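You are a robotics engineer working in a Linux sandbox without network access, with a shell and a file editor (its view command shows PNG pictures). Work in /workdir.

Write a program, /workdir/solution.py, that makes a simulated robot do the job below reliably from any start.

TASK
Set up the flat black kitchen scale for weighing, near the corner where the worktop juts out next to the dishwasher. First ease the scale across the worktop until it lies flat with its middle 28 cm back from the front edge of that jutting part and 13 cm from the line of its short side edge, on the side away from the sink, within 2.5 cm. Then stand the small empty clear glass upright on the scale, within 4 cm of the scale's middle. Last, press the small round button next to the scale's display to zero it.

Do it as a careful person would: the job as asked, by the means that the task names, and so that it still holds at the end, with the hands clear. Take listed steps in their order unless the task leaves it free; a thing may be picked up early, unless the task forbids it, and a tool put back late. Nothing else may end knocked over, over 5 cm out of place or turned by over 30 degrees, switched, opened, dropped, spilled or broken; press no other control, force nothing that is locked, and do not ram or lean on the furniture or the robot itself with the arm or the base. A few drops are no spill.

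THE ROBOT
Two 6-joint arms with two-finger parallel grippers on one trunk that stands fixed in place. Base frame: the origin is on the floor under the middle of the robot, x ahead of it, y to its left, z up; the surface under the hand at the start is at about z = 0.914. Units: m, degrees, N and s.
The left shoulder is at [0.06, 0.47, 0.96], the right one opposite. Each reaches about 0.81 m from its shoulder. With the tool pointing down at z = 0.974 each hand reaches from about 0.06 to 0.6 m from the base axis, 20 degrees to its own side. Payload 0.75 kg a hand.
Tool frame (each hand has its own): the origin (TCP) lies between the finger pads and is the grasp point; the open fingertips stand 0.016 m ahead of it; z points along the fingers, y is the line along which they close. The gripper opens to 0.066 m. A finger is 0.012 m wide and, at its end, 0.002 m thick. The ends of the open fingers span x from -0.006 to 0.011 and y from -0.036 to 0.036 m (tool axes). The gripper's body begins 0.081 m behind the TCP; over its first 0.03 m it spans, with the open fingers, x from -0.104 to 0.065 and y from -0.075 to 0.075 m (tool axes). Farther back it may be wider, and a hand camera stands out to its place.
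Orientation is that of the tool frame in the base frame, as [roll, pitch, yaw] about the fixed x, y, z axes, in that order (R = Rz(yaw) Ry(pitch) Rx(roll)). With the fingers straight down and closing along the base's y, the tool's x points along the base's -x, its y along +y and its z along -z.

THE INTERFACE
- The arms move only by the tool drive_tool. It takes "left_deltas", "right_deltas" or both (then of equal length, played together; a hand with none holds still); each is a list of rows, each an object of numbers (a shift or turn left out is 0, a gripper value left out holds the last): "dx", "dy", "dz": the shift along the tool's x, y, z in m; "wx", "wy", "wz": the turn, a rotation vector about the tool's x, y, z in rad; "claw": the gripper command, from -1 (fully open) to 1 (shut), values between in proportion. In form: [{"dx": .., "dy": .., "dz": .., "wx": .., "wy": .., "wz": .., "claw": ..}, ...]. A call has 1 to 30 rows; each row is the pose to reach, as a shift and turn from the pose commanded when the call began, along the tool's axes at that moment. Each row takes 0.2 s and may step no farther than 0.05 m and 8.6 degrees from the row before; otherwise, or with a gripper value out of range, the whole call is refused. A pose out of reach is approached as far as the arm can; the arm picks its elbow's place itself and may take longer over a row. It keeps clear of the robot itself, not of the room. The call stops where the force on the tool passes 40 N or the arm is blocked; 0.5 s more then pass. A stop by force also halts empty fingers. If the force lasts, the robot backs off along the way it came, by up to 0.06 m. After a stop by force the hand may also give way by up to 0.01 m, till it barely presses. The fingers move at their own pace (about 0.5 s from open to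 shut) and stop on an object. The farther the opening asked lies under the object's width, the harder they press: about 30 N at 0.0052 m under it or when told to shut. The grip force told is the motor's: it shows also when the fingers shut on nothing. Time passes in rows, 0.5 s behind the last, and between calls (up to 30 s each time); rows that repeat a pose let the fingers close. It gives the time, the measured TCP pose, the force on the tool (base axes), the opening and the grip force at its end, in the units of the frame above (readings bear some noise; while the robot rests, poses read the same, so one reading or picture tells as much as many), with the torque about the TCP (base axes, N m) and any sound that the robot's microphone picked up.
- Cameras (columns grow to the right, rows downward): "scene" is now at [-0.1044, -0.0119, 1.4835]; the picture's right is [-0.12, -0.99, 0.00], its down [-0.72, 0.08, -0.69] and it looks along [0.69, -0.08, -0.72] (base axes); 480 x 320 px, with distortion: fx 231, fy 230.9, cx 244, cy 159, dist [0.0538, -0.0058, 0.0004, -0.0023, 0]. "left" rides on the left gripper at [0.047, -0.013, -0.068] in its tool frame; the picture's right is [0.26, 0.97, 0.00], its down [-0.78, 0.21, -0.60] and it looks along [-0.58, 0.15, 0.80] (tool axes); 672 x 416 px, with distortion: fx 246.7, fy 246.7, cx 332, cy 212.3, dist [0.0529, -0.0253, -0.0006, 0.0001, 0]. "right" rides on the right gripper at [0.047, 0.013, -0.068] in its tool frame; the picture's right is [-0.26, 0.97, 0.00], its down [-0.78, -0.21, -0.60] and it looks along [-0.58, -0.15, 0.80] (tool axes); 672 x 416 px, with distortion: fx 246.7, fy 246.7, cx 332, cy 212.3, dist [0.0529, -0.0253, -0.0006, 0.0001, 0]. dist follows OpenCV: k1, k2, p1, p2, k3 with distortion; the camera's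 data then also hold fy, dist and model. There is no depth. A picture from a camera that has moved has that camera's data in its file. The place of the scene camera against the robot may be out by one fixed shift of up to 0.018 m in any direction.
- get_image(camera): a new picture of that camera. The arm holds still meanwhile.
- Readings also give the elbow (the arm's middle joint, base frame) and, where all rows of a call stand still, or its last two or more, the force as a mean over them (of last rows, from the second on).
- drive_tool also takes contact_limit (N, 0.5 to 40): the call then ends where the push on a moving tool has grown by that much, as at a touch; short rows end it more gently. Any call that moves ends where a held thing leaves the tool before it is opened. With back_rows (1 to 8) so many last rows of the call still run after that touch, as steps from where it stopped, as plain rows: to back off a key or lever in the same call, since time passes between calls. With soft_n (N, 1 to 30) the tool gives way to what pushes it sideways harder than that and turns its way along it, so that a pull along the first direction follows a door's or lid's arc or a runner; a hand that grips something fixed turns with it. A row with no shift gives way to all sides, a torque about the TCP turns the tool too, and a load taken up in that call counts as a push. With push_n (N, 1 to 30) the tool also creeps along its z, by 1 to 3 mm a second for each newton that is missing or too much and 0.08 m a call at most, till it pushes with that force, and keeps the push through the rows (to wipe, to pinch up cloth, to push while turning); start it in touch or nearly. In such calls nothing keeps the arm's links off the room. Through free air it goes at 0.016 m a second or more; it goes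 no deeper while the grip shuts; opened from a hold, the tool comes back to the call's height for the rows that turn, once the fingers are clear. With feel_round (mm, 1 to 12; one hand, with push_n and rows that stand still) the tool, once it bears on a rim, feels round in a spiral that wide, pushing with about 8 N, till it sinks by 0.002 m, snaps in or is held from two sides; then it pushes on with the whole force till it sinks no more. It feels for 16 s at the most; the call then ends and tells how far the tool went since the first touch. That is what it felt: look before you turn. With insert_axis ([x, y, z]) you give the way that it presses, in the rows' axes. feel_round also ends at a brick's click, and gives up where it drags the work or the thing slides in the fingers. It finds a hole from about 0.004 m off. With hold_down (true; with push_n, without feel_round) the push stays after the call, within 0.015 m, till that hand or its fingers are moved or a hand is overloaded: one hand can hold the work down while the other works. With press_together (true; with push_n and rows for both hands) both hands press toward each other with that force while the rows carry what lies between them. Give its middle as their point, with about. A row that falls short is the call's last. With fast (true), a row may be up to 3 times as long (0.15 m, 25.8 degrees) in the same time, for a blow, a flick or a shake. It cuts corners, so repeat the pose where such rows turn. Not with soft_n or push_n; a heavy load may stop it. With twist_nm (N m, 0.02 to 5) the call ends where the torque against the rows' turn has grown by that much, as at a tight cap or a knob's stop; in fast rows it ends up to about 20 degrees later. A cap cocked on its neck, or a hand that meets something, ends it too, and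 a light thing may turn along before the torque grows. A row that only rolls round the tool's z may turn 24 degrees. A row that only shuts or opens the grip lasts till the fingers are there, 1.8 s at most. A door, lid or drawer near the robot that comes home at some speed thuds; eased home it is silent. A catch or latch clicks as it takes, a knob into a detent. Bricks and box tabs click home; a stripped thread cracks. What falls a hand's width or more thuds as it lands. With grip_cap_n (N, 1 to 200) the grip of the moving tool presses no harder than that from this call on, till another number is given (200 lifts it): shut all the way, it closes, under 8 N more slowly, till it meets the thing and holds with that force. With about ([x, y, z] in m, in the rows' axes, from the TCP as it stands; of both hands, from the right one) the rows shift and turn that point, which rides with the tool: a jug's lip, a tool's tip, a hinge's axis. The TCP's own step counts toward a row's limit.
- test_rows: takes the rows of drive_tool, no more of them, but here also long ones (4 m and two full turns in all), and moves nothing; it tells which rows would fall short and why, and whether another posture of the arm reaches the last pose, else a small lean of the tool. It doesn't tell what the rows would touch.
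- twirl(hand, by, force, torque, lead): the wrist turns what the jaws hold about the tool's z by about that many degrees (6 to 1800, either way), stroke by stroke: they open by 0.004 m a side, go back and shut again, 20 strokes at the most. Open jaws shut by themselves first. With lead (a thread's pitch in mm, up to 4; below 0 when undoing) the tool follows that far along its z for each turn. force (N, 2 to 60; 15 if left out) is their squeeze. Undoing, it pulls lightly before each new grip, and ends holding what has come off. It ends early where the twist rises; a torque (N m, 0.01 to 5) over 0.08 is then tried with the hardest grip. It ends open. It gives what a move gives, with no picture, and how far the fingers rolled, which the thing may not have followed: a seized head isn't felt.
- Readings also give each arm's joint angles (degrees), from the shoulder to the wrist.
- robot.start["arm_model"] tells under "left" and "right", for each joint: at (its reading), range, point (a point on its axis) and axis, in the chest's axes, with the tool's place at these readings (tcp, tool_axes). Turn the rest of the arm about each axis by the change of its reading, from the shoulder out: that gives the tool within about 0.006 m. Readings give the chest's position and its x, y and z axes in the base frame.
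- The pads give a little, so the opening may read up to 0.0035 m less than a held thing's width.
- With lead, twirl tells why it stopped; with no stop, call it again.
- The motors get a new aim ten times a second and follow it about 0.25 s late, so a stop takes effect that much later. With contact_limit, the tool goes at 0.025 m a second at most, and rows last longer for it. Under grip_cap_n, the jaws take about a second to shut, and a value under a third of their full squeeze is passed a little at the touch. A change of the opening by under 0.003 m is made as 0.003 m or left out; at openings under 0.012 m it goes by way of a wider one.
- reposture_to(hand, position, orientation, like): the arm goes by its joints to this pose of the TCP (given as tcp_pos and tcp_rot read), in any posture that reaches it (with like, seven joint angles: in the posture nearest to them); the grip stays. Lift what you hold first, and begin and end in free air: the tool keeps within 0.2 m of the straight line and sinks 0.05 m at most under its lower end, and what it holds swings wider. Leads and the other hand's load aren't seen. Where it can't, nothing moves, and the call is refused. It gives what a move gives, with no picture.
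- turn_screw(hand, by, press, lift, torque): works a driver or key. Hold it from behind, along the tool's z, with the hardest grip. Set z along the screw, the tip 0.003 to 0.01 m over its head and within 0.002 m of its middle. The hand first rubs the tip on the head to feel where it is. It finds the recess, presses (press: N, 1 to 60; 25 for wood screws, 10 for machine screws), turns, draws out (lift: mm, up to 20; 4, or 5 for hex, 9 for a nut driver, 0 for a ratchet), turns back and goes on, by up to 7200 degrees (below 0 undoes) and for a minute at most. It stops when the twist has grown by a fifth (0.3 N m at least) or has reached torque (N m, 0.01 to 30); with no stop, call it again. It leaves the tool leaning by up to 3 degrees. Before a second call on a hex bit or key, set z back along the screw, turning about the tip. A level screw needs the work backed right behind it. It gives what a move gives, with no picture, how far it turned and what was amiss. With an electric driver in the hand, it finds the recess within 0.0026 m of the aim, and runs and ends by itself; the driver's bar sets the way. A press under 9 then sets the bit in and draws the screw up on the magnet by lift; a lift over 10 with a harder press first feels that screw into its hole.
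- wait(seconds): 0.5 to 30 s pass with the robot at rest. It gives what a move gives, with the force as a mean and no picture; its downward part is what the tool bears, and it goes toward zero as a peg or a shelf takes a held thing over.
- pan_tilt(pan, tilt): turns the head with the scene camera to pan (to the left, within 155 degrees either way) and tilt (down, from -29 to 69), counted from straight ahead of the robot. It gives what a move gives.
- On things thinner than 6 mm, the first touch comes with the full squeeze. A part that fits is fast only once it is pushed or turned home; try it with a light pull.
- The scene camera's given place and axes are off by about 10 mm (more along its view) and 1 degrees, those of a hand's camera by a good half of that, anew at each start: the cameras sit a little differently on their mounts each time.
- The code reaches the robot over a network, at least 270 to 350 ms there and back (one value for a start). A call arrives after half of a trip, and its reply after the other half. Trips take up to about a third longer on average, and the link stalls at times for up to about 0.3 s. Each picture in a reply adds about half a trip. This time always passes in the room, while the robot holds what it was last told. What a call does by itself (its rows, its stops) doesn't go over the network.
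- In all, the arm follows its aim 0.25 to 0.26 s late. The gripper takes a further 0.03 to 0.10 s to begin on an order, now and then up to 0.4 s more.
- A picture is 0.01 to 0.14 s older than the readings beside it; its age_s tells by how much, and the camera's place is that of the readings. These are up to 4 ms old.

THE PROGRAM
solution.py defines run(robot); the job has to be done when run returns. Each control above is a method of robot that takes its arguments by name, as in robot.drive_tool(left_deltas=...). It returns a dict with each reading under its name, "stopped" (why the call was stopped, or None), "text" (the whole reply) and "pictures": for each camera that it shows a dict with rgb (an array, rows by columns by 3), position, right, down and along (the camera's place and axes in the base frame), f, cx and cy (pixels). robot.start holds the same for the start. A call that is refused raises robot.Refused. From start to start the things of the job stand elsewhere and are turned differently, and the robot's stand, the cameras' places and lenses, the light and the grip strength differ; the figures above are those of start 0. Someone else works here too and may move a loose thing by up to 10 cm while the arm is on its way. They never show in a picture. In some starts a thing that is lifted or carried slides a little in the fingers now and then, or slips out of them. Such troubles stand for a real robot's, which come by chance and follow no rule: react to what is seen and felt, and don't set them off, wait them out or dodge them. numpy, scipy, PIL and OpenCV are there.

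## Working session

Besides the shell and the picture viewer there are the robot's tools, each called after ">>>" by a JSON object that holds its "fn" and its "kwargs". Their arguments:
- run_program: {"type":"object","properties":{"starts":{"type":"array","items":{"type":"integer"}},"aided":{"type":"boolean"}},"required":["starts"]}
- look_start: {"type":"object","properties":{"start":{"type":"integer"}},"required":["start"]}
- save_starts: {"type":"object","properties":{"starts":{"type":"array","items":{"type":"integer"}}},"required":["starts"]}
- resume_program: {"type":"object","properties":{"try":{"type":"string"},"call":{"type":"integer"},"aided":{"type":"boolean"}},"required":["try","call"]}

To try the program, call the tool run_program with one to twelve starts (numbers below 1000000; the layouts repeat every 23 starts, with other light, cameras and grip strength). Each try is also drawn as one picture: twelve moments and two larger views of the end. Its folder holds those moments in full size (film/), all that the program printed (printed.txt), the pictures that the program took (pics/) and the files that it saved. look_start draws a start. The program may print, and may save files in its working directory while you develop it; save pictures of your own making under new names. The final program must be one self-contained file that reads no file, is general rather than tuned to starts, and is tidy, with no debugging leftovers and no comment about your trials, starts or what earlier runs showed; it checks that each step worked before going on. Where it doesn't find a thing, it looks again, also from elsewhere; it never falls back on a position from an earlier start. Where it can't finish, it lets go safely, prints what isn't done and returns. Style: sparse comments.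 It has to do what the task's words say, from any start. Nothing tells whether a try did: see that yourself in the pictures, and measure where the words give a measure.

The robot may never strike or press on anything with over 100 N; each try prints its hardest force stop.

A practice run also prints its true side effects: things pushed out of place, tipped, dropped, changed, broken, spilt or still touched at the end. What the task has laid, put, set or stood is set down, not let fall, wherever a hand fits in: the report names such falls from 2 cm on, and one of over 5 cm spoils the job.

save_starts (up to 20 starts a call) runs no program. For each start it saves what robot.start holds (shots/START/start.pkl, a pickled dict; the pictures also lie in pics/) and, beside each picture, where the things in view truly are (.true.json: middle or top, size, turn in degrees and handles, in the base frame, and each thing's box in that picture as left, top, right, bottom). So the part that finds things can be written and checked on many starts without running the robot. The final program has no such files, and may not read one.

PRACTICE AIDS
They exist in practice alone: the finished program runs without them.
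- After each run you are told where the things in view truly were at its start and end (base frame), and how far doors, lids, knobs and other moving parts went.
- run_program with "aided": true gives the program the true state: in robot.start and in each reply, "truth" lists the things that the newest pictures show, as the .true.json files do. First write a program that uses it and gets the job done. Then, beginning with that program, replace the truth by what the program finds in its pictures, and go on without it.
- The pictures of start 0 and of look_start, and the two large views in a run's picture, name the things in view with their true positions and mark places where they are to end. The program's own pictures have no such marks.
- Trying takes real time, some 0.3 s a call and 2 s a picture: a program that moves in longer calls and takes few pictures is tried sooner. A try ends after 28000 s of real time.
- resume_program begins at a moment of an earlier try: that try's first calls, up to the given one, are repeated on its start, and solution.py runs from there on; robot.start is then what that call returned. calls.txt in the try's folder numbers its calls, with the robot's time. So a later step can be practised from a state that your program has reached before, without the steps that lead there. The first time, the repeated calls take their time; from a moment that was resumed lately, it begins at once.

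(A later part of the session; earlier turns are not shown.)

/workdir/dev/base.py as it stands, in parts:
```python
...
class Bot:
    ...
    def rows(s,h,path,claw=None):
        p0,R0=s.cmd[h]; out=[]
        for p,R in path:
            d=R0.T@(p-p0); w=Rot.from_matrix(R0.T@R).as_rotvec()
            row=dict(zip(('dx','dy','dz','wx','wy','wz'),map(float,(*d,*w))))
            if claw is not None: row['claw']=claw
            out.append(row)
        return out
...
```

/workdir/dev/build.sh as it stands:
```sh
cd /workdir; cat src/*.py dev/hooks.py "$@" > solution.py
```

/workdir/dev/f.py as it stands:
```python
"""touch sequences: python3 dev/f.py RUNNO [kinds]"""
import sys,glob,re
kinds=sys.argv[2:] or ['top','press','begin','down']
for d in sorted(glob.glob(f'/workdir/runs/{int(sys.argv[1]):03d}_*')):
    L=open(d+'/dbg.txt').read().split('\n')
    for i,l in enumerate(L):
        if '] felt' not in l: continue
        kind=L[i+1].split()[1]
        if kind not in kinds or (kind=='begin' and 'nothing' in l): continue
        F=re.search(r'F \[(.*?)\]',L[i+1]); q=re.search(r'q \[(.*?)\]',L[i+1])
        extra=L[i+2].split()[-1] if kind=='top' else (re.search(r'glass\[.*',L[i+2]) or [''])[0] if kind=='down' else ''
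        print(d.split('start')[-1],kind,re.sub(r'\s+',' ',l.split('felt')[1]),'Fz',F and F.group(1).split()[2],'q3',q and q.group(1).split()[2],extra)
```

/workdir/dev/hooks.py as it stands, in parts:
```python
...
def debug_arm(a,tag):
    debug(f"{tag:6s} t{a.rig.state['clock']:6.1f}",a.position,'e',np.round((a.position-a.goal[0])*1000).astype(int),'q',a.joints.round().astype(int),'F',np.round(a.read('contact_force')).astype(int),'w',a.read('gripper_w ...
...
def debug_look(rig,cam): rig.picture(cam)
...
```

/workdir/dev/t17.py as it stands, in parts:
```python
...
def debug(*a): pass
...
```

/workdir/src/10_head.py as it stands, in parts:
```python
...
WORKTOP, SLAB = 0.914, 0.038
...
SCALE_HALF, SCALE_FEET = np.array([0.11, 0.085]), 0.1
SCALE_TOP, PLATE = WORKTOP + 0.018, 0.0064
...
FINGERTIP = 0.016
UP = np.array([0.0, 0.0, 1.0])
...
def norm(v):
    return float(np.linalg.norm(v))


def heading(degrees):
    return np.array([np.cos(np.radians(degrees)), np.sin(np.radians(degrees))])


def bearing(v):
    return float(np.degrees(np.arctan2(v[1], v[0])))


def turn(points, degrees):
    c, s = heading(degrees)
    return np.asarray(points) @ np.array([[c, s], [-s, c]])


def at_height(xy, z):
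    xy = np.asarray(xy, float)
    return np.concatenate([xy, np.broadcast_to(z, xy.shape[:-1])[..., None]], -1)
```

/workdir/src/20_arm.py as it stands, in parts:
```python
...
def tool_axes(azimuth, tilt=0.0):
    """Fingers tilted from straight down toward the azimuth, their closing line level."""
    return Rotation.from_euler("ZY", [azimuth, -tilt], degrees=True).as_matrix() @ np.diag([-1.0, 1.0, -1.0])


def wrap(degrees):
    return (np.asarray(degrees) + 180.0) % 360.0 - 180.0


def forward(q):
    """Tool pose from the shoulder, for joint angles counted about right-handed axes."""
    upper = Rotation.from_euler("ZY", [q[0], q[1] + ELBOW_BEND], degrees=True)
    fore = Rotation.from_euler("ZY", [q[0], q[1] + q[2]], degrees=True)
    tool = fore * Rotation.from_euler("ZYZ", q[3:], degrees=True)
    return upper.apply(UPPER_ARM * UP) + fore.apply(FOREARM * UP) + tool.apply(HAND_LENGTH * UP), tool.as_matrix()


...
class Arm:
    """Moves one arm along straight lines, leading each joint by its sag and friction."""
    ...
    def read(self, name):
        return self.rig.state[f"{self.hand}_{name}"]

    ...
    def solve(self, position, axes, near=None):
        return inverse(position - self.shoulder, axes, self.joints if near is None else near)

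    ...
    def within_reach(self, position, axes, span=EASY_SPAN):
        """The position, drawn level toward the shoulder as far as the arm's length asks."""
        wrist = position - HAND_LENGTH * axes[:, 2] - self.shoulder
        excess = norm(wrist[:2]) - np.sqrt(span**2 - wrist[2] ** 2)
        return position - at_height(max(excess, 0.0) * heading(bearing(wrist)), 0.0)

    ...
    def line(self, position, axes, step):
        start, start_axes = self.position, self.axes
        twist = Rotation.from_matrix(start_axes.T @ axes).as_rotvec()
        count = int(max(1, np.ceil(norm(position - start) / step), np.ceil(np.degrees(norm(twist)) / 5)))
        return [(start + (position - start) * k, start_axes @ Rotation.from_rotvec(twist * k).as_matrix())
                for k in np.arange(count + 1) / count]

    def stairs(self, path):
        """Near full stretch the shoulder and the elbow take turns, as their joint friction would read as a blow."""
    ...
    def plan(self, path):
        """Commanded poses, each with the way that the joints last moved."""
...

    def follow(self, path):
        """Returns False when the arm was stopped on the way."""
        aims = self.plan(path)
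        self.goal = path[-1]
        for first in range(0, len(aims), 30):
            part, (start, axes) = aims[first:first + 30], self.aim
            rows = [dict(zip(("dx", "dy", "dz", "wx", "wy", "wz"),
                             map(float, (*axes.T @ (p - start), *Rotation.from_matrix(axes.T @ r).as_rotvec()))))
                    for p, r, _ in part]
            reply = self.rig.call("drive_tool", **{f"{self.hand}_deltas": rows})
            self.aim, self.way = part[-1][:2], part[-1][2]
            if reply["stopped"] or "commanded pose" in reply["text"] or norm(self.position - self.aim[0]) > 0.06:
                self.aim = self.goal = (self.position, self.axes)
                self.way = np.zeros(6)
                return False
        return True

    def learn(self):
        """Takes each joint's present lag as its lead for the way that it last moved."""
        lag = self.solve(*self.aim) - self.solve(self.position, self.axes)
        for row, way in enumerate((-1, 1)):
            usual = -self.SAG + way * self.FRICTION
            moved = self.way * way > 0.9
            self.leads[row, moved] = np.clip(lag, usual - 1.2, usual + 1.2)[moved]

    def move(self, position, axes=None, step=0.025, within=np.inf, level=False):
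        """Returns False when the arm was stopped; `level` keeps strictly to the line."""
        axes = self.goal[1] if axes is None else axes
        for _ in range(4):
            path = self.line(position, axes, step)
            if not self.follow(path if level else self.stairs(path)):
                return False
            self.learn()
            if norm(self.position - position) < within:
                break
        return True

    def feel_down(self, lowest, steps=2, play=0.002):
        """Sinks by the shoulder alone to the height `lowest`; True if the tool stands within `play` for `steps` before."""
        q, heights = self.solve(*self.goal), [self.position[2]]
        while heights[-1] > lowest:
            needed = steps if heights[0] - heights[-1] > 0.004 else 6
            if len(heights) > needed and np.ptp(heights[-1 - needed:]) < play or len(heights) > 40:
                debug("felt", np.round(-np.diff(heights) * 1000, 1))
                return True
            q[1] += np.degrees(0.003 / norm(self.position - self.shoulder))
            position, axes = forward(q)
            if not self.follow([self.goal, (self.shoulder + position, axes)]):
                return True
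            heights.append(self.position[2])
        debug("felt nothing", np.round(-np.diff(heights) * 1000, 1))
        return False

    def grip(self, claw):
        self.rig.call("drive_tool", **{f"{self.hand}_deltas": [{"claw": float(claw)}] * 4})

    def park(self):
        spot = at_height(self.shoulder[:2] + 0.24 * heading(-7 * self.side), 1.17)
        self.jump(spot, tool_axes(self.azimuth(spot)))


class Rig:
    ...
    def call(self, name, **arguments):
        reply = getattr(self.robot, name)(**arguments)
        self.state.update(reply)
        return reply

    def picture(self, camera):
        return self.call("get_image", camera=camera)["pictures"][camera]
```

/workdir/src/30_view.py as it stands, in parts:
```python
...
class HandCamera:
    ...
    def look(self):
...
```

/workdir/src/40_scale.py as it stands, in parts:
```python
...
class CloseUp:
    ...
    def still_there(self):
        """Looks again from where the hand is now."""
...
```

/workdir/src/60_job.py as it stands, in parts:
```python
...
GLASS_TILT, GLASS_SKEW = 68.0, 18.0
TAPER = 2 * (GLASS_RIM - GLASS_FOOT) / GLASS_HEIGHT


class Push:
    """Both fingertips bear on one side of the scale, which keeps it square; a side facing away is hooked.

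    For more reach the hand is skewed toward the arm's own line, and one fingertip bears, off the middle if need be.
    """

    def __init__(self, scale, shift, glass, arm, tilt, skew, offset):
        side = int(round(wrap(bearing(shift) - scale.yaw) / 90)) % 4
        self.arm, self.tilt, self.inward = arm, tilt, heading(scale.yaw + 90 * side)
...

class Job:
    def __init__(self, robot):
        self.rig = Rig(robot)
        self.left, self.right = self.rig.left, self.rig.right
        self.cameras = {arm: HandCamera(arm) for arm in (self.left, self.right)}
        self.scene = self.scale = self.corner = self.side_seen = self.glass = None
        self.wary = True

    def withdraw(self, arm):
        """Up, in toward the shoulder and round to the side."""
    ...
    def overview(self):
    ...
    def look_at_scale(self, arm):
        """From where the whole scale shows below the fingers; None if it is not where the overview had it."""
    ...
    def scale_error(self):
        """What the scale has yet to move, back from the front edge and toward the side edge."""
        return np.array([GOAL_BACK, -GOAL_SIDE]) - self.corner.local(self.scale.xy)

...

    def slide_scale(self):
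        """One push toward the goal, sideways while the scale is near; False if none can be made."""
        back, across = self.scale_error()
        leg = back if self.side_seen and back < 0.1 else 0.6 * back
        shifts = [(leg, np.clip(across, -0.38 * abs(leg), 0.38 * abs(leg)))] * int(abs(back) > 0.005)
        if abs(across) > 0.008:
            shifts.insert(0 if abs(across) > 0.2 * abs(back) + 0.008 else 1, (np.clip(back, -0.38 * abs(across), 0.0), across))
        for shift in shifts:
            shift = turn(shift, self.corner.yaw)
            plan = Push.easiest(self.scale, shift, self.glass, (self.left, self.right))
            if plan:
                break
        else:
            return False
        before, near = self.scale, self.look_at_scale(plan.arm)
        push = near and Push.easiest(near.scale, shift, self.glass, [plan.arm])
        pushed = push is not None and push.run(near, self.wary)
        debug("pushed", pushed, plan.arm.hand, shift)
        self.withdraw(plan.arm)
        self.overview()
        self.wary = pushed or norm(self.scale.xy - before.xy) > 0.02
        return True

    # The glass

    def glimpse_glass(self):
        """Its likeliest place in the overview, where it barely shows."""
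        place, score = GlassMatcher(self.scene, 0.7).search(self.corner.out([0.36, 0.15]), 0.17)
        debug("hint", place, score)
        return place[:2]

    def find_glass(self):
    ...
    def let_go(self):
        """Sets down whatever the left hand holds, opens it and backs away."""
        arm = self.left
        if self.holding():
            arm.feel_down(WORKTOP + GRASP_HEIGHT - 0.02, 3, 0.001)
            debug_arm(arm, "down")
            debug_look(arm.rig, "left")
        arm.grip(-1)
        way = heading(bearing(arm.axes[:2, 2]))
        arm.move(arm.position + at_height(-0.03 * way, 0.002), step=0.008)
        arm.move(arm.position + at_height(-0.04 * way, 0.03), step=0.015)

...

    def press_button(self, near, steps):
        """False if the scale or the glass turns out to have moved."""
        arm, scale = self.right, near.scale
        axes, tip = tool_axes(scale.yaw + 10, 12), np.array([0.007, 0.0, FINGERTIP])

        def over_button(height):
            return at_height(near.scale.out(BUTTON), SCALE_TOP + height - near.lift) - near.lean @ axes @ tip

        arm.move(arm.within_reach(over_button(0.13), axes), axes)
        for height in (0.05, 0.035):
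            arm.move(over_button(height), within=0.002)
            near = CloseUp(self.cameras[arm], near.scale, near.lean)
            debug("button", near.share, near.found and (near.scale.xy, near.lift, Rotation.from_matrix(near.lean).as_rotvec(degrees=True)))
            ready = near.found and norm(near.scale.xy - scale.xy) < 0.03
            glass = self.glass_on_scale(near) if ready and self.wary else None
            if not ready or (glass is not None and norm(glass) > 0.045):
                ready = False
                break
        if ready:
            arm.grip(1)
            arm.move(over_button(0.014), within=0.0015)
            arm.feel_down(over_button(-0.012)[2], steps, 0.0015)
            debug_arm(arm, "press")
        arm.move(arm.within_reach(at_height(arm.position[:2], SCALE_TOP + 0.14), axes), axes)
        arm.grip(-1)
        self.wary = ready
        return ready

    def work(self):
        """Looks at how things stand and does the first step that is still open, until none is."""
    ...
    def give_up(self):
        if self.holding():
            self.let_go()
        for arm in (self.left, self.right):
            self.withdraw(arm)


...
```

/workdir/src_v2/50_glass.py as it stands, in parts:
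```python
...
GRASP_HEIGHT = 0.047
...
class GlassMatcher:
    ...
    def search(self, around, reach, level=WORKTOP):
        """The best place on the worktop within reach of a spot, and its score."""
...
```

```bash
cd /workdir && python3 - <<'E'
import glob,re
for d in sorted(glob.glob('runs/01[679]_*')+glob.glob('runs/02*_*')):
    L=open(d+'/dbg.txt').read().split('\n'); g=None
    for i,l in enumerate(L):
        if '] shut' in l:
            g=[float(x) for x in re.search(r'\[([-\d. ]+)\] e',l).group(1).split()]; w=l.split()[-1]
            prev=[x for x in L[:i+2] if 'TRUTH' in x][-1]; gz=re.search(r'glass\[(.*?)\]',prev).group(1).split()[2]
        if '] down' in l:
            p=[float(x) for x in re.search(r'\[([-\d. ]+)\] e',l).group(1).split()]
            t=re.search(r'glass\[(.*?)\].*t(\d+)',L[i+1])
            if not t: continue
            z=float(t.group(1).split()[2])
            print(d[5:],'grasp z',g[2],gz,'rise %.0f'%((p[2]-g[2])*1000),'true gap %.0f'%((z-.9695)*1000),'tilt',t.group(2),'w',w,l.split()[-1],'r %.2f'%((p[0]-.06)**2+(p[1]-.47)**2)**.5)
E
```

```text
016_start5 grasp z 0.9593 0.953 rise 28 true gap 1 tilt 3 w 0.056 0.055 r 0.78
017_start0 grasp z 0.9601 0.952 rise 33 true gap 13 tilt 1 w 0.055 0.055 r 0.74
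017_start1 grasp z 0.9644 0.952 rise 17 true gap 0 tilt 0 w 0.055 0.055 r 0.74
017_start10 grasp z 0.9575 0.952 rise 30 true gap 1 tilt 3 w 0.054 0.054 r 0.73
017_start2 grasp z 0.9589 0.952 rise 49 true gap 12 tilt 10 w 0.055 0.056 r 0.78
017_start3 grasp z 0.9677 0.952 rise 34 true gap 30 tilt 7 w 0.055 0.055 r 0.78
017_start9 grasp z 0.9655 0.952 rise 10 true gap 2 tilt 7 w 0.054 0.054 r 0.74
019_start11 grasp z 0.9656 0.952 rise 22 true gap 0 tilt 1 w 0.056 0.056 r 0.73
019_start12 grasp z 0.9613 0.953 rise 16 true gap 1 tilt 4 w 0.054 0.053 r 0.77
019_start4 grasp z 0.9598 0.952 rise 27 true gap 0 tilt 2 w 0.055 0.055 r 0.74
019_start4 grasp z 0.9805 0.97 rise 6 true gap 0 tilt 1 w 0.056 0.056 r 0.74
019_start6 grasp z 0.9593 0.952 rise 21 true gap 0 tilt 0 w 0.055 0.055 r 0.75
019_start7 grasp z 0.9606 0.952 rise 22 true gap 0 tilt 1 w 0.055 0.055 r 0.75
019_start8 grasp z 0.9624 0.954 rise 17 true gap 2 tilt 6 w 0.055 0.055 r 0.74
020_start11 grasp z 0.9652 0.952 rise 21 true gap 0 tilt 1 w 0.056 0.056 r 0.74
020_start14 grasp z 0.9647 0.952 rise 14 true gap 0 tilt 2 w 0.055 0.055 r 0.74
020_start15 grasp z 0.9647 0.952 rise 15 true gap 0 tilt 1 w 0.055 0.055 r 0.70
020_start15 grasp z 0.9811 0.971 rise 5 true gap 4 tilt 1 w 0.055 0.055 r 0.71
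020_start16 grasp z 0.9658 0.952 rise 12 true gap 2 tilt 7 w 0.054 0.054 r 0.78
020_start17 grasp z 0.969 0.954 rise 38 true gap 34 tilt 9 w 0.054 0.054 r 0.78
020_start18 grasp z 0.9654 0.952 rise 12 true gap 0 tilt 2 w 0.054 0.054 r 0.74
020_start18 grasp z 0.981 0.97 rise -3 true gap 2 tilt 6 w 0.056 0.055 r 0.74
020_start19 grasp z 0.9618 0.952 rise 41 true gap 0 tilt 1 w 0.055 0.056 r 0.75
021_start13 grasp z 0.964 0.952 rise 18 true gap 0 tilt 2 w 0.055 0.054 r 0.77
021_start17 grasp z 0.9698 0.952 rise 25 true gap 20 tilt 8 w 0.055 0.055 r 0.78
021_start20 grasp z 0.9666 0.952 rise 13 true gap 0 tilt 2 w 0.055 0.055 r 0.74
021_start21 grasp z 0.9615 0.952 rise 22 true gap 0 tilt 2 w 0.055 0.055 r 0.79
021_start22 grasp z 0.9594 0.954 rise 20 true gap 2 tilt 7 w 0.054 0.055 r 0.78
022_start25 grasp z 0.9591 0.952 rise 21 true gap 0 tilt 2 w 0.055 0.055 r 0.77
022_start26 grasp z 0.9696 0.953 rise 5 true gap 2 tilt 7 w 0.055 0.055 r 0.79
022_start28 grasp z 0.9542 0.953 rise 28 true gap 1 tilt 3 w 0.055 0.055 r 0.79
022_start40 grasp z 0.9718 0.954 rise 5 true gap 2 tilt 7 w 0.054 0.054 r 0.79
```

```bash
cd /workdir && python3 - <<'E'
p='src/20_arm.py'; s=open(p).read()
a=s.index('    def feel_down'); b=s.index('    def grip')
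s=s[:a]+'''    def feel_down(self, lowest, patience=3):
        """Sinks by the shoulder alone to the height `lowest`; True if the tool stalls before, for `patience` steps."""
        q, heights = self.solve(*self.goal), [self.position[2]]
        while heights[-1] > lowest:
            steps = patience if heights[0] - heights[-1] > 0.004 else 6
            if len(heights) > 40 or (len(heights) > steps and np.ptp(heights[-1 - steps:]) < 0.0006 * steps):
                debug("felt", np.round(-np.diff(heights) * 1000, 1))
                return True
            q[1] += np.degrees(0.003 / norm(self.position - self.shoulder))
            position, axes = forward(q)
            if not self.follow([self.goal, (self.shoulder + position, axes)]):
                return True
            heights.append(self.position[2])
        debug("felt nothing", np.round(-np.diff(heights) * 1000, 1))
        return False

'''+s[b:]
open(p,'w').write(s)
p='src/60_job.py'; s=open(p).read()
s=s.replace("""            arm.feel_down(WORKTOP + GRASP_HEIGHT - 0.02, 3, 0.001)
            debug_arm(arm, "down")
""","""            arm.feel_down(WORKTOP + GRASP_HEIGHT - 0.02, 4)
            debug_arm(arm, "down")
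            arm.follow(arm.line(arm.position - 0.004 * UP, arm.axes, 0.01))
""")
s=s.replace("def press_button(self, near, steps):","def press_button(self, near, patience):")
s=s.replace("arm.feel_down(over_button(-0.012)[2], steps, 0.0015)","arm.feel_down(over_button(-0.012)[2], patience)")
open(p,'w').write(s)
E
grep -n "feel_down" src/60_job.py
```

```text
54:        if not arm.feel_down(tcp(self.probe, SCALE_TOP - 0.012)[2]):
60:        pushed = arm.move(tcp(self.begin, top + 0.012), within=0.002) and not arm.feel_down(tcp(self.begin, top - 0.007)[2])
225:            arm.feel_down(WORKTOP + GRASP_HEIGHT - 0.02, 4)
273:            arm.feel_down(over_button(-0.012)[2], patience)
```

```bash
cd /workdir && cat > dev/x2.py <<'E'
_run=run
def run(robot):
    T={t['name']:t for t in robot.start['truth']}
    s=np.round(T['kitchen scale']['centre'][:2],3)
    table={0.476:(0.022,0.03),0.321:(0.0,0.06),0.459:(0.03,0.0)}
    off=np.array(table.get(round(float(s[0]),3),(0.04,0.05)))
    job=Job(robot); job.left.park(); job.right.park(); job.cameras[job.right].look(); job.overview(); job.glass=job.glimpse_glass()
    plain=job.scale_error
    job.scale_error=lambda: plain()+off
    for _ in range(5):
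        if job.side_seen and norm(job.scale_error())<0.013: break
        if not job.slide_scale(): break
    job.scale_error=plain
    debug('pushed True ------------ phase 2',off)
    try: job.work(); print('Done')
    except Trouble as t: print('Not done',t); job.give_up()
E
sh dev/build.sh dev/x2.py
```

```text
(no output)
```

>>> {"fn": "run_program", "kwargs": {"starts": [36,23,63,51], "aided": true}}

```text
start 36: the program ran to its end; ended at 255 s after 151 calls; force stops 0; side effects: none; picture: runs/023_start36/film.png
truly, at the start (base frame, m): kitchen scale middle [0.476, -0.092, 0.923], turned -90.0 degrees; near end of the bench top [0.705, -0.045, 0.914], turned -90.0 degrees; juice glass middle [0.564, 0.167, 0.952], turned 27.0 degrees; kitchen scale tare button middle [0.39, -0.147, 0.933], slid to -0.0 (shut 0.0, open 0.002); used coffee mug middle [0.59, -0.76, 0.961], turned -130.0 degrees; dishwasher start button middle [0.427, 0.182, 0.808], slid to -0.0 (shut 0.0, open 0.003); dishwasher quick button middle [0.427, 0.24, 0.808], slid to -0.0 (shut 0.0, open 0.003); teaspoon middle [0.56, -0.92, 0.921], turned -82.0 degrees; used cereal bowl middle [0.61, -0.6, 0.948], turned -90.0 degrees; dishwasher power button middle [0.427, 0.298, 0.808], slid to -0.0 (shut 0.0, open 0.003)
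truly, at the end (base frame, m): kitchen scale middle [0.579, -0.114, 0.923], turned -82.0 degrees; near end of the bench top [0.705, -0.045, 0.914], turned -90.0 degrees; juice glass middle [0.564, 0.167, 0.952], turned 27.0 degrees; salad spinner bowl middle [0.638, 0.442, 0.984], turned -90.0 degrees; salad spinner basket middle [0.638, 0.442, 0.977], turned -90.0 degrees; dishwasher power button middle [0.427, 0.298, 0.808], slid to -0.0 (shut 0.0, open 0.003); used cereal bowl middle [0.61, -0.6, 0.948], turned -90.0 degrees; striped tea towel middle [0.528, 0.698, 0.929], its own corners [[0.557, 0.805, 0.843], [0.364, 0.665, 0.861], [0.561, 0.6, 0.921], [0.426, 0.711, 0.941]], 25% lying open; dishwasher quick button middle [0.427, 0.24, 0.808], slid to -0.0 (shut 0.0, open 0.003); used dinner plate middle [0.665, -0.36, 0.926], turned -90.0 degrees
truly, parts that move: kitchen scale tare button slides from 0 (shut) to 2 (open) mm: -0 at the start, -0 to -0 on the way, -0 at the end; dishwasher start button slides from 0 (shut) to 3 (open) mm: -0 at the start, -0 to -0 on the way, -0 at the end; dishwasher quick button slides from 0 (shut) to 3 (open) mm: -0 at the start, -0 to -0 on the way, -0 at the end; dishwasher power button slides from 0 (shut) to 3 (open) mm: -0 at the start, -0 to -0 on the way, -0 at the end; cutlery drawer slides from 0 (shut) to 590 (open) mm: 0 at the start, 0 to 0 on the way, 0 at the end; spray trigger turns from 0 (shut) to 22 (open) degrees: -0 at the start, -0 to -0 on the way, -0 at the end; utensil drawer slides from 0 (shut) to 590 (open) mm: 0 at the start, 0 to 0 on the way, 0 at the end
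Not done the scale is not at its place, and the glass and the button are left

start 23: the program ran to its end; ended at 666 s after 410 calls; force stops 0; side effects: none; picture: runs/023_start23/film.png
truly, at the start (base frame, m): kitchen scale middle [0.443, -0.05, 0.923], turned -90.0 degrees; near end of the bench top [0.655, -0.045, 0.914], turned -90.0 degrees; juice glass middle [0.614, 0.191, 0.952], turned -112.0 degrees; kitchen scale tare button middle [0.357, -0.105, 0.933], slid to -0.0 (shut 0.0, open 0.002); dishwasher start button middle [0.377, 0.182, 0.808], slid to -0.0 (shut 0.0, open 0.003); dishwasher quick button middle [0.377, 0.24, 0.808], slid to -0.0 (shut 0.0, open 0.003); dishwasher power button middle [0.377, 0.298, 0.808], slid to -0.0 (shut 0.0, open 0.003); used dinner plate middle [0.615, -0.36, 0.926], turned -90.0 degrees; cutlery drawer middle [0.526, -0.289, 0.751], slid to 0.0 (shut 0.0, open 0.59)
truly, at the end (base frame, m): kitchen scale middle [0.563, -0.129, 0.923], turned -67.0 degrees; near end of the bench top [0.655, -0.045, 0.914], turned -90.0 degrees; juice glass middle [0.614, 0.191, 0.952], turned -112.0 degrees; kitchen scale tare button middle [0.505, -0.213, 0.933], slid to -0.0 (shut 0.0, open 0.002); salad spinner bowl middle [0.588, 0.442, 0.984], turned -90.0 degrees; salad spinner basket middle [0.588, 0.442, 0.977], turned -90.0 degrees; used cereal bowl middle [0.56, -0.6, 0.948], turned -90.0 degrees; dishwasher power button middle [0.377, 0.298, 0.808], slid to -0.0 (shut 0.0, open 0.003); striped tea towel middle [0.478, 0.698, 0.929], its own corners [[0.507, 0.805, 0.843], [0.314, 0.666, 0.861], [0.511, 0.6, 0.921], [0.376, 0.711, 0.941]], 25% lying open; used dinner plate middle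 [0.613, -0.36, 0.926], turned -92.0 degrees; dishwasher quick button middle [0.377, 0.24, 0.808], slid to -0.0 (shut 0.0, open 0.003); frying pan middle [0.699, 0.52, 0.986], turned 77.0 degrees; used coffee mug middle [0.54, -0.76, 0.961], turned -130.0 degrees; dishwasher start button middle [0.377, 0.182, 0.808], slid to -0.0 (shut 0.0, open 0.003)
truly, parts that move: kitchen scale tare button slides from 0 (shut) to 2 (open) mm: -0 at the start, -0 to -0 on the way, -0 at the end; dishwasher start button slides from 0 (shut) to 3 (open) mm: -0 at the start, -0 to -0 on the way, -0 at the end; dishwasher quick button slides from 0 (shut) to 3 (open) mm: -0 at the start, -0 to -0 on the way, -0 at the end; dishwasher power button slides from 0 (shut) to 3 (open) mm: -0 at the start, -0 to -0 on the way, -0 at the end; cutlery drawer slides from 0 (shut) to 590 (open) mm: 0 at the start, 0 to 0 on the way, 0 at the end; spray trigger turns from 0 (shut) to 22 (open) degrees: -0 at the start, -0 to -0 on the way, -0 at the end; utensil drawer slides from 0 (shut) to 590 (open) mm: 0 at the start, 0 to 0 on the way, 0 at the end
Not done the scale is not at its place, and the glass and the button are left

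start 63: the program ran to its end; ended at 349 s after 207 calls; force stops 0; side effects: none; picture: runs/023_start63/film.png
truly, at the start (base frame, m): kitchen scale middle [0.321, -0.122, 0.923], turned -90.0 degrees; near end of the bench top [0.655, -0.095, 0.914], turned -90.0 degrees; juice glass middle [0.563, 0.086, 0.952], turned 68.0 degrees; kitchen scale tare button middle [0.235, -0.177, 0.933], slid to -0.0 (shut 0.0, open 0.002); used dinner plate middle [0.615, -0.41, 0.926], turned -90.0 degrees; dishwasher start button middle [0.377, 0.132, 0.808], slid to -0.0 (shut 0.0, open 0.003); dishwasher quick button middle [0.377, 0.19, 0.808], slid to -0.0 (shut 0.0, open 0.003); dishwasher power button middle [0.377, 0.248, 0.808], slid to -0.0 (shut 0.0, open 0.003); cutlery drawer middle [0.526, -0.34, 0.751], slid to 0.0 (shut 0.0, open 0.59); used cereal bowl middle [0.56, -0.65, 0.948], turned -90.0 degrees; spray trigger middle [0.715, 0.115, 1.144], turned to -0.0 degrees (shut 0.0, open 22.0)
truly, at the end (base frame, m): kitchen scale middle [0.499, -0.166, 0.923], turned -97.0 degrees; near end of the bench top [0.655, -0.095, 0.914], turned -90.0 degrees; juice glass middle [0.505, -0.162, 0.97], turned 20.0 degrees; kitchen scale tare button middle [0.407, -0.209, 0.933], slid to -0.0 (shut 0.0, open 0.002); salad spinner bowl middle [0.588, 0.392, 0.984], turned -90.0 degrees; salad spinner basket middle [0.588, 0.392, 0.977], turned -90.0 degrees; striped tea towel middle [0.478, 0.648, 0.929], its own corners [[0.507, 0.755, 0.843], [0.314, 0.615, 0.861], [0.511, 0.55, 0.921], [0.376, 0.661, 0.941]], 25% lying open; used dinner plate middle [0.615, -0.41, 0.926], turned -90.0 degrees; used cereal bowl middle [0.56,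 -0.65, 0.948], turned -90.0 degrees; dishwasher power button middle [0.377, 0.248, 0.808], slid to -0.0 (shut 0.0, open 0.003); frying pan middle [0.699, 0.47, 0.986], turned 77.0 degrees; dishwasher quick button middle [0.377, 0.19, 0.808], slid to -0.0 (shut 0.0, open 0.003); printed drying mat middle [0.666, 0.453, 0.917], turned -90.0 degrees
truly, parts that move: kitchen scale tare button slides from 0 (shut) to 2 (open) mm: -0 at the start, -0 to 2 on the way, -0 at the end; dishwasher start button slides from 0 (shut) to 3 (open) mm: -0 at the start, -0 to -0 on the way, -0 at the end; dishwasher quick button slides from 0 (shut) to 3 (open) mm: -0 at the start, -0 to -0 on the way, -0 at the end; dishwasher power button slides from 0 (shut) to 3 (open) mm: -0 at the start, -0 to -0 on the way, -0 at the end; cutlery drawer slides from 0 (shut) to 590 (open) mm: 0 at the start, 0 to 0 on the way, 0 at the end; spray trigger turns from 0 (shut) to 22 (open) degrees: -0 at the start, -0 to -0 on the way, -0 at the end; utensil drawer slides from 0 (shut) to 590 (open) mm: 0 at the start, 0 to 0 on the way, 0 at the end
Done

start 51: the program ran to its end; ended at 257 s after 160 calls; force stops 0; side effects: none; picture: runs/023_start51/film.png
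truly, at the start (base frame, m): kitchen scale middle [0.459, -0.079, 0.923], turned -90.0 degrees; near end of the bench top [0.755, -0.045, 0.914], turned -90.0 degrees; juice glass middle [0.633, 0.206, 0.952], turned -122.0 degrees; kitchen scale tare button middle [0.373, -0.134, 0.933], slid to -0.0 (shut 0.0, open 0.002); dishwasher start button middle [0.477, 0.182, 0.808], slid to -0.0 (shut 0.0, open 0.003); dishwasher quick button middle [0.477, 0.24, 0.808], slid to -0.0 (shut 0.0, open 0.003); dishwasher power button middle [0.477, 0.298, 0.808], slid to -0.0 (shut 0.0, open 0.003)
truly, at the end (base frame, m): kitchen scale middle [0.635, -0.118, 0.923], turned -90.0 degrees; near end of the bench top [0.755, -0.045, 0.914], turned -90.0 degrees; juice glass middle [0.633, 0.206, 0.952], turned -122.0 degrees; kitchen scale tare button middle [0.549, -0.173, 0.933], slid to -0.0 (shut 0.0, open 0.002); salad spinner bowl middle [0.688, 0.442, 0.984], turned -90.0 degrees; dishwasher power button middle [0.477, 0.298, 0.808], slid to -0.0 (shut 0.0, open 0.003); salad spinner basket middle [0.688, 0.442, 0.977], turned -90.0 degrees; striped tea towel middle [0.578, 0.698, 0.929], its own corners [[0.607, 0.805, 0.843], [0.414, 0.665, 0.861], [0.611, 0.6, 0.921], [0.476, 0.711, 0.941]], 25% lying open; dishwasher quick button middle [0.477, 0.24, 0.808], slid to -0.0 (shut 0.0, open 0.003)
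truly, parts that move: kitchen scale tare button slides from 0 (shut) to 2 (open) mm: -0 at the start, -0 to -0 on the way, -0 at the end; dishwasher start button slides from 0 (shut) to 3 (open) mm: -0 at the start, -0 to -0 on the way, -0 at the end; dishwasher quick button slides from 0 (shut) to 3 (open) mm: -0 at the start, -0 to -0 on the way, -0 at the end; dishwasher power button slides from 0 (shut) to 3 (open) mm: -0 at the start, -0 to -0 on the way, -0 at the end; cutlery drawer slides from 0 (shut) to 590 (open) mm: 0 at the start, 0 to 0 on the way, 0 at the end; utensil drawer slides from 0 (shut) to 590 (open) mm: 0 at the start, 0 to 0 on the way, 0 at the end; spray trigger turns from 0 (shut) to 22 (open) degrees: -0 at the start, -0 to -0 on the way, -0 at the end
Not done the scale is not at its place, and the glass and the button are left
```

```bash
cd /workdir && python3 dev/s.py 23; for s in 36 23; do echo == $s; grep -h -e stance -e "scale error" -e pushed -e TRUTH runs/023_start$s/dbg.txt | cut -c1-110 | head -48; done; python3 dev/f.py 23 down press begin
```

```text
023_start23 E(59,-71,1d) Rt24 st6 ok E(0,-18,1d) Lt42s st6 ok E(-5,-4,1d) ok E(-45,-54,1d) Lt45s st4 ok E(-62,8,24d) Rt45s st9 ABORT@14 Rt45s ABORT@16 E(-62,8,24d) Rt45s ABORT@18 Rt45s ABORT@20 E(-62,8,24d) Rt45s ABORT@22 Rt45s ABORT@24 E(-62,9,24d) Rt45s ABORT@26 Rt45s ABORT@28 E(-62,8,24d) Rt45s ABORT@30 Rt45s ABORT@32 E(-62,8,24d) Rt45s ABORT@34
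023_start36 E(79,-29,-1d) Rt12 st9 ok E(36,-3,-0d) Rt24 st16 ok E(-6,-2,1d) ok E(-29,-31,1d) Rt45s st16 ok E(-27,-16,4d) Rt45s st12 ok E(-26,-7,7d)
023_start51 E(144,-37,1d) close0.59@2 Rt15 st56 ABORT@3 E(168,35,-0d) Rt12 st4 ok E(67,25,0d) Rt42 st17 ABORT@9 Rt39 ok E(66,-3,-2d) Rt27 st4 ok E(-3,-3,1d) ok E(-33,-3,1d)
023_start63 E(179,-33,-0d) close0.59@2 Rt12 st4 ok E(69,-4,-2d) Rt12 st4 ok E(-5,-0,-2d) ok E(-5,-60,-2d) Rt42s st12 ok E(2,-4,-7d) g0.53 w56 W54 W52 un0.99 E(2,-4,-7d) on(4,2)0.51 on(13,6)0.34 on(-78,-8)0.37 on(4,2)0.50 click E(2,-4,-7d) on(2,1)0.49 ink29
== 36
[0]    TRUTH right scale[ 0.476 -0.092  0.923]y-90t0 glass[0.564 0.167 0.952]y27t0
[1] scale error [ 0.0792 -0.0287] [ 0.4746 -0.1094] -1.063 -1.508 True
[2] stance right 12 -0.0 0.0 0.546 False [-0.11    0.0005]
[3] pushed True right [ 0.0607 -0.0003]
[4]    TRUTH scene scale[ 0.539 -0.09   0.923]y-89t0 glass[0.564 0.167 0.952]y27t0
[4] scale error [ 0.0365 -0.0027] [ 0.5427 -0.1005] -0.235 -2.109 True
[5] stance right 24 0.0 0.0 0.547 False [-0.11    0.0123]
[6] pushed True right [ 0.0363 -0.0041]
[7]    TRUTH scene scale[ 0.581 -0.09   0.923]y-88t0 glass[0.564 0.167 0.952]y27t0
[7] scale error [-0.0058 -0.0021] [ 0.583  -0.1071] 0.903 -1.725 True
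[7] pushed True ------------ phase 2 [0.022 0.03 ]
[9] scale error [-0.0288 -0.0306] [ 0.5822 -0.1075] 0.849 -1.415 True
[10] stance right 45 65.0 -0.034 0.689 True [-0.0251  0.0846]
[11] pushed True right [-0.0124 -0.0303]
[12]    TRUTH scene scale[ 0.58  -0.105  0.923]y-84t0 glass[0.564 0.167 0.952]y27t0
[12] scale error [-0.0266 -0.0161] [ 0.5827 -0.1244] 4.354 -1.581 True
[13] stance right 45 65.354 -0.034 0.677 True [-0.0236  0.0835]
[14] pushed True right [-0.0065 -0.0159]
[15]    TRUTH scene scale[ 0.579 -0.114  0.923]y-82t0 glass[0.564 0.167 0.952]y27t0
[15] scale error [-0.0257 -0.0074] [ 0.5815 -0.13  ] 6.583 -1.733 True
== 23
[0]    TRUTH right scale[ 0.443 -0.05   0.923]y-90t0 glass[0.614 0.191 0.952]y-112t0
[1] scale error [ 0.0593 -0.0708] [ 0.426  -0.0482] 0.514 0.204 True
[2] stance right 24 0.0 0.0 0.547 False [-0.1102  0.0227]
[3] pushed True right [ 0.0994 -0.0204]
[4]    TRUTH scene scale[ 0.545 -0.054  0.923]y-90t0 glass[0.614 0.191 0.952]y-112t0
[4] scale error [ 0.0002 -0.0183] [ 0.5252 -0.0515] 0.669 0.289 True
[5] stance left 42 -50.0 -0.034 0.621 False [-0.0354  0.0846]
[6] pushed True left [ 0.0001 -0.0183]
[7]    TRUTH scene scale[ 0.549 -0.069  0.923]y-89t0 glass[0.614 0.191 0.952]y-112t0
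[7] scale error [-0.0047 -0.004 ] [ 0.5294 -0.0603] 0.846 -0.069 True
[7] pushed True ------------ phase 2 [0.04 0.05]
[9] scale error [-0.0449 -0.0541] [ 0.5298 -0.06  ] 0.844 -0.092 True
[10] stance left 45 -50.0 -0.034 0.644 False [-0.0274  0.0846]
[11] pushed True left [-0.0207 -0.0541]
[12]    TRUTH scene scale[ 0.563 -0.129  0.923]y-67t0 glass[0.614 0.191 0.952]y-112t0
[12] scale error [-0.0624  0.0084] [ 0.5499 -0.1256] 24.015 0.118 True
[13] stance right 45 70.015 0.034 0.578 False [ 0.0304 -0.0795]
[14] pushed False right [-0.0032  0.0084]
[15] scale error [-0.062   0.0086] [ 0.5494 -0.1265] 23.978 0.17 True
[16] stance right 45 69.978 0.034 0.578 False [ 0.0305 -0.0795]
[16] pushed False right [-0.0033  0.0086]
[17] scale error [-0.0621  0.0084] [ 0.5495 -0.1258] 24.003 0.137 True
[18] stance right 45 70.003 0.034 0.578 False [ 0.0304 -0.0795]
[18] pushed False right [-0.0032  0.0084]
[19] scale error [-0.0623  0.0084] [ 0.5497 -0.1255] 24.045 0.108 True
[20] stance right 45 70.045 0.034 0.578 False [ 0.0304 -0.0795]
[20] pushed False right [-0.0032  0.0084]
[21] scale error [-0.0625  0.0083] [ 0.5499 -0.1251] 24.097 0.089 True
[22] stance right 45 70.097 0.034 0.578 False [ 0.0304 -0.0795]
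[22] pushed False right [-0.0032  0.0083]
[23] scale error [-0.0621  0.0085] [ 0.5496 -0.1262] 24.004 0.157 True
[24] stance right 45 70.004 0.034 0.578 False [ 0.0305 -0.0795]
[24] pushed False right [-0.0033  0.0085]
[25] scale error [-0.0621  0.0086] [ 0.5494 -0.1264] 24.018 0.162 True
[26] stance right 45 70.018 0.034 0.578 False [ 0.0305 -0.0795]
[26] pushed False right [-0.0033  0.0086]
[27] scale error [-0.0622  0.0084] [ 0.5494 -0.1256] 24.158 0.113 True
[28] stance right 45 70.158 0.034 0.578 False [ 0.0304 -0.0795]
[28] pushed False right [-0.0032  0.0084]
[29] scale error [-0.0619  0.0084] [ 0.549  -0.1261] 24.059 0.147 True
[30] stance right 45 70.059 0.034 0.578 False [ 0.0304 -0.0795]
[30] pushed False right [-0.0032  0.0084]
[31] scale error [-0.062   0.0084] [ 0.5493 -0.1261] 24.038 0.15 True
[32] stance right 45 70.038 0.034 0.578 False [ 0.0304 -0.0795]
[32] pushed False right [-0.0032  0.0084]
[33] scale error [-0.0622  0.0083] [ 0.5493 -0.1252] 24.122 0.101 True
[34] stance right 45 70.122 0.034 0.578 False [ 0.0304 -0.0795]
[34] pushed False right [-0.0032  0.0083]
23 begin  [3.5 1.9 0.1 0.2 0.5] Fz 3 q3 63 
23 begin  [4. 0.3 0.2 0.3] Fz 7 q3 66 
23 begin  [4.2 1.4 0.2 0.1] Fz 9 q3 64 
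23 begin  [-0.4 2.1 1.9 0.1 0.1 0.2] Fz 7 q3 64 
23 begin  [4.6 0.1 0.3 0.3] Fz 4 q3 64 
23 begin  [4.4 0.3 0.4 0.2] Fz 6 q3 65 
23 begin  [3.7 0.1 0.4 0.3] Fz 4 q3 64 
23 begin  [ 4.1 1.7 -0.1 0.1] Fz 6 q3 65 
23 begin  [4.2 0.6 0.1 0.2] Fz 8 q3 64 
23 begin  [5.3 1.5 0.2 0.1 0.3] Fz 6 q3 64 
23 begin  [1.2 0.9 1.6 0.4 0.1 0.6] Fz 6 q3 64 
51 begin  [ 2. 2.7 2.3 4.7 -0. 3.4 2.4 -0. -0. 0.2] Fz 7 q3 63 
63 down  [ 0.2 2.8 1.5 1.3 1.1 1.9 6.3 2.6 5.3 4.1 -0.3 3.7 2.2 0.2 -0.1 -0.1 0.1] Fz 5 q3 25 glass[ 0.499 -0.155  0.975]y22t13
63 press  [ 5.3 2. 2.5 0.5 -0. 0.1] Fz 12 q3 95 
```

```bash
cd /workdir && rm -rf src_v3 && cp -r src src_v3 && python3 - <<'E'
p='src/20_arm.py'; s=open(p).read()
a=s.index('    def follow'); b=s.index('    def learn')
s=s[:a]+'''    def rows(self, aims):
        start, axes = self.aim
        return [dict(zip(("dx", "dy", "dz", "wx", "wy", "wz"),
                         map(float, (*axes.T @ (p - start), *Rotation.from_matrix(axes.T @ r).as_rotvec()))))
                for p, r, _ in aims]

'''+s[b:]
s=s.replace("if not self.follow(path if level else self.stairs(path)):","if not self.rig.follow({self: path if level else self.stairs(path)}):")
s=s.replace("if not self.follow([self.goal, (self.shoulder + position, axes)]):","if not self.rig.follow({self: [self.goal, (self.shoulder + position, axes)]}):")
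s=s.replace('''    def picture(self, camera):''','''    def follow(self, paths):
        """Drives each arm along its path, all at once; False when they were stopped on the way."""
        plans = {arm: arm.plan(path) for arm, path in paths.items()}
        count = max(map(len, plans.values()))
        for first in range(0, count, 30):
            parts = {arm: (aims + aims[-1:] * count)[first:min(first + 30, count)] for arm, aims in plans.items()}
            reply = self.call("drive_tool", **{f"{arm.hand}_deltas": arm.rows(part) for arm, part in parts.items()})
            for arm, part in parts.items():
                arm.aim, arm.way, arm.goal = part[-1][:2], part[-1][2], paths[arm][-1]
            if reply["stopped"] or "commanded pose" in reply["text"] or any(norm(arm.position - arm.aim[0]) > 0.06 for arm in paths):
                for arm in paths:
                    arm.aim = arm.goal = (arm.position, arm.axes)
                    arm.way = np.zeros(6)
                return False
        return True

    def picture(self, camera):''')
open(p,'w').write(s)

p='src/60_job.py'; s=open(p).read()
a=s.index('class Push:'); b=s.index('class Job:')
s=s[:a]+'''class Stance:
    """Fingertips beside one side of the scale, to push it by `shift` or to clamp it against the other hand.

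    Square to the side both tips bear, which keeps the scale from turning. Skewed for more reach, one does.
    """

    def __init__(self, arm, scale, shift, clamp, tilt):
        side = round(-arm.side if clamp else float(wrap(bearing(shift) - scale.yaw)) / 90)
        skew = 40 * (clamp and arm.hand == "left")
        self.arm, self.tilt, self.inward, self.finger = arm, tilt, heading(scale.yaw + 90 * side), -0.034 * bool(skew)
        self.azimuth = bearing(self.inward) + skew - np.clip(scale.yaw, -4, 4)
        along, depth, room = turn(self.inward, 90), SCALE_HALF[side % 2], SCALE_HALF[1 - side % 2] - 0.06
        place = room * side if clamp else np.clip(-depth * (shift @ along) / (shift @ self.inward), -room, room)
        self.contact = scale.xy - depth * self.inward + place * along
        self.probe = scale.xy - 0.055 * self.inward + clamp * place * along
        self.begin, self.end = self.contact - 0.022 * self.inward, self.contact + shift + clamp * SQUEEZE * self.inward
        self.axes, self.top = tool_axes(self.azimuth, tilt), SCALE_TOP

    @classmethod
    def find(cls, arm, scale, shift, clamp, glass):
        """The one that strains the arm least, or None if that is out of reach or the glass is in its way."""
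        stances = [cls(arm, scale, shift, clamp, tilt) for tilt in range(12, 46 if arm.hand == "left" else 34, 3)]
        best = min(stances, key=lambda stance: max(stance.stretch(), 0.545))
        return best if best.stretch() < Arm.FULL_SPAN - 0.006 and best.clear_of(glass) else None

    def stretch(self):
        return max(self.arm.stretch(self.tcp(spot, 0.0), self.axes) for spot in (self.probe, self.begin, self.end))

    def clear_of(self, glass):
        ahead, aside = turn(glass - self.tcp(np.linspace(self.begin, self.end, 4), 0.0)[:, :2], -self.azimuth).T
        return not ((ahead > -0.08 - 0.17 * heading(self.tilt)[1]) & (ahead < 0.04) & (np.abs(aside) < 0.115)).any()

    def tcp(self, spot, height):
        """With the bearing tip at the spot, and its lower end this high over the scale's top."""
        cos, sin = heading(self.tilt)
        lead = turn([FINGERTIP * sin + 0.001, self.finger], self.azimuth)
        return at_height(spot - lead, self.top + height + FINGERTIP * cos + 0.011 * sin)

    def take(self, near, wary):
        """Feels for the scale's top and steps down beside it; False if things are not as they were seen."""
        arm, tcp = self.arm, self.tcp
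        self.axes = axes = near.lean.T @ self.axes
        debug("stance", arm.hand, self.tilt, self.azimuth, self.finger, self.stretch(), self.contact - near.scale.xy)
        arm.move(arm.within_reach(tcp(self.probe, 0.1), axes), axes)
        if not arm.move(tcp(self.probe, 0.018), within=0.003) or (wary and not near.still_there()):
            return False
        if not arm.feel_down(tcp(self.probe, -0.012)[2]):
            return False
        self.top += arm.position[2] - tcp(self.probe, 0.0)[2]
        debug_arm(arm, "top")
        debug("top", self.top - SCALE_TOP)
        arm.move(tcp(self.probe, 0.02), axes)
        free = arm.move(tcp(self.begin, 0.012), within=0.002) and not arm.feel_down(tcp(self.begin, -0.007)[2])
        debug_arm(arm, "begin")
        return free

    def push(self):
        arm = self.arm
        for spot in np.linspace(self.contact, self.end, 2 + int(norm(self.end - self.contact) / 0.03)):
            if not arm.move(self.tcp(spot, -0.01), self.axes, step=0.008, level=True) or norm(arm.position - arm.goal[0]) > 0.02:
                return False
            debug_arm(arm, "push")
        return True

    def clamped_path(self):
        held = self.contact + SQUEEZE * self.inward
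        spots = np.vstack([np.linspace(self.contact, held, 4), np.linspace(held, self.end, 2 + int(norm(self.end - held) / 0.004))])
        return [(position, self.axes) for position in self.tcp(spots, -0.01)]

    def leave(self):
        self.arm.move(self.arm.position + at_height(-0.008 * self.inward, 0.03), step=0.01)


'''+s[b:]
a=s.index('    def slide_scale'); b=s.index('    # The glass')
s=s[:a]+'''    def choose_slide(self):
        """The shift and the arms for it: a push from the side or the front if that will do, else a clamp."""
        back, across = self.scale_error()
        leg = back if self.side_seen and back < 0.1 else 0.6 * back
        options = []
        if back > -0.012 and abs(across) > 0.2 * abs(back) + 0.008:
            options.append(((0.0, across), [self.left if across < 0 else self.right]))
        if back > 0.005 and abs(across) < 0.38 * back + 0.008:
            options.append(((leg, np.clip(across, -0.38 * leg, 0.38 * leg)), [self.right]))
        options.append(((min(leg, 0.04), across), [self.left, self.right]))
        for shift, arms in options:
            shift = turn(shift, self.corner.yaw)
            if all(Stance.find(arm, self.scale, shift, len(arms) > 1, self.glass) for arm in arms):
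                return shift, arms
        return None, []

    def slide_scale(self):
        """One slide toward the goal; False if none can be made."""
        shift, arms = self.choose_slide()
        if not arms:
            return False
        before, stances, clamp = self.scale, [], len(arms) > 1
        for arm in arms:
            near = self.look_at_scale(arm)
            stance = near and Stance.find(arm, near.scale, shift, clamp, self.glass)
            stances += [stance] if stance else []
            slid = stance is not None and stance.take(near, self.wary)
            if not slid:
                break
        if slid and clamp:
            for stance in stances:
                stance.arm.move(stance.tcp(stance.contact, -0.01), stance.axes, step=0.008, level=True)
                debug_arm(stance.arm, "push")
            slid = self.rig.follow({stance.arm: stance.clamped_path() for stance in stances})
            for stance in stances:
                debug_arm(stance.arm, "push")
                debug_look(self.rig, stance.arm.hand)
            self.rig.follow({stance.arm: stance.arm.line(stance.arm.position - at_height(0.006 * stance.inward, 0.0), stance.axes, 0.004)
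                             for stance in stances})
        elif slid:
            slid = stances[0].push()
        debug("pushed", slid, len(arms), shift)
        for stance in stances:
            stance.leave()
        for arm in arms:
            self.withdraw(arm)
        self.overview()
        self.wary = slid or norm(self.scale.xy - before.xy) > 0.02
        return True

'''+s[b:]
s=s.replace("TAPER = 2 *","SQUEEZE = 0.01\nTAPER = 2 *")
s=s.replace("arm.follow(arm.line(arm.position - 0.004 * UP, arm.axes, 0.01))","self.rig.follow({arm: arm.line(arm.position - 0.004 * UP, arm.axes, 0.01)})")
open(p,'w').write(s)
E
cat dev/t18.py; cat dev/lib.py
```

```text
exec(open('/workdir/dev/lib.py').read())
np.set_printoptions(precision=3)
class A(Arm):
    def __init__(s,h): s.hand,s.shoulder=h,SHOULDER[h]
arms=[A('left'),A('right')]
def plan(xy,goal,glass):
    back,across=goal-xy; leg=back if back<.1 else .6*back
    shifts=[(leg,np.clip(across,-.38*abs(leg),.38*abs(leg)))]*int(abs(back)>.005)
    if abs(across)>.008: shifts.insert(0 if abs(across)>.2*abs(back)+.008 else 1,(np.clip(back,-.38*abs(across),0),across))
    for sh in shifts:
        p=Push.easiest(Frame(xy,0),np.array(sh),glass,arms)
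        if p: return p,np.array(sh)
    return None,None
rng=np.random.default_rng(0); tot=bad=0; kinds={}
for s in range(23):
    T=truth(s); goal=np.array(T['near end of the bench']['top'][:2])+[-.155,-.075]; glass=np.array(T['juice glass']['centre'][:2]); x0=np.array(T['kitchen scale']['centre'][:2])
    for a in [None]+list(range(0,360,45)):
        xy=x0+(0 if a is None else .095*heading(a)); seq=[]
        for k in range(6):
            if norm(goal-xy)<.013: break
            p,sh=plan(xy,goal,glass)
            if p is None: break
            seq.append(f"{p.arm.hand[0]}{'H' if p.hook else ''}{p.tilt}{'s' if p.finger else ''}{'o' if norm(p.stroke)>1.01*norm(sh) else ''}"); xy=xy+sh
        tot+=1
        if norm(goal-xy)>.013 or any('H' in q or 'o' in q for q in seq): print(s,a,*seq,'left',goal-xy if norm(goal-xy)>.013 else '')
        elif a is None: kinds[s]=' '.join(seq)
print(kinds)
import pickle,sys,json,glob,time
exec(''.join(open(f).read() for f in sorted(glob.glob('/workdir/src/*.py'))))
np.set_printoptions(precision=4,suppress=True,linewidth=170)
def truth(s):
    T={}
    for c in ['scene','left','right']:
        for t in json.load(open(f'/workdir/shots/{s}/pics/000_{c}.true.json'))['things']: T[t['name']]=t
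    return T
class FakeRig:
    def __init__(s,e): s.state=e['read']; s.e=e
    def picture(s,c): return s.e['pic']
def handview(e,cam=None):
    a=Arm(FakeRig(e),e['cam']); c=HandCamera(a)
    if cam: c.shift,c.fit=cam.shift,cam.fit
    return c.look(),c,a
def flat(view,frame,hx,hy,step,z):
    uv=view.project(at_height(frame.out(grid(-span(hx,step),-span(hy,step))),z)).astype(np.float32)
    im=view.rgb.copy(); im[...,0]+=view.hidden*50
    return cv2.remap(np.clip(im,0,255).astype(np.uint8),uv[...,0],uv[...,1],cv2.INTER_CUBIC)
def load(run):
    import os
    if not os.path.exists(run): run=glob.glob(f'/workdir/runs/{int(run):03d}_*')[0]
    if os.path.exists(run+'/log.pkl'): return pickle.load(open(run+'/log.pkl','rb'))
    return [pickle.load(open(f,'rb')) for f in sorted(glob.glob(run+'/log*.pkl'))]
```

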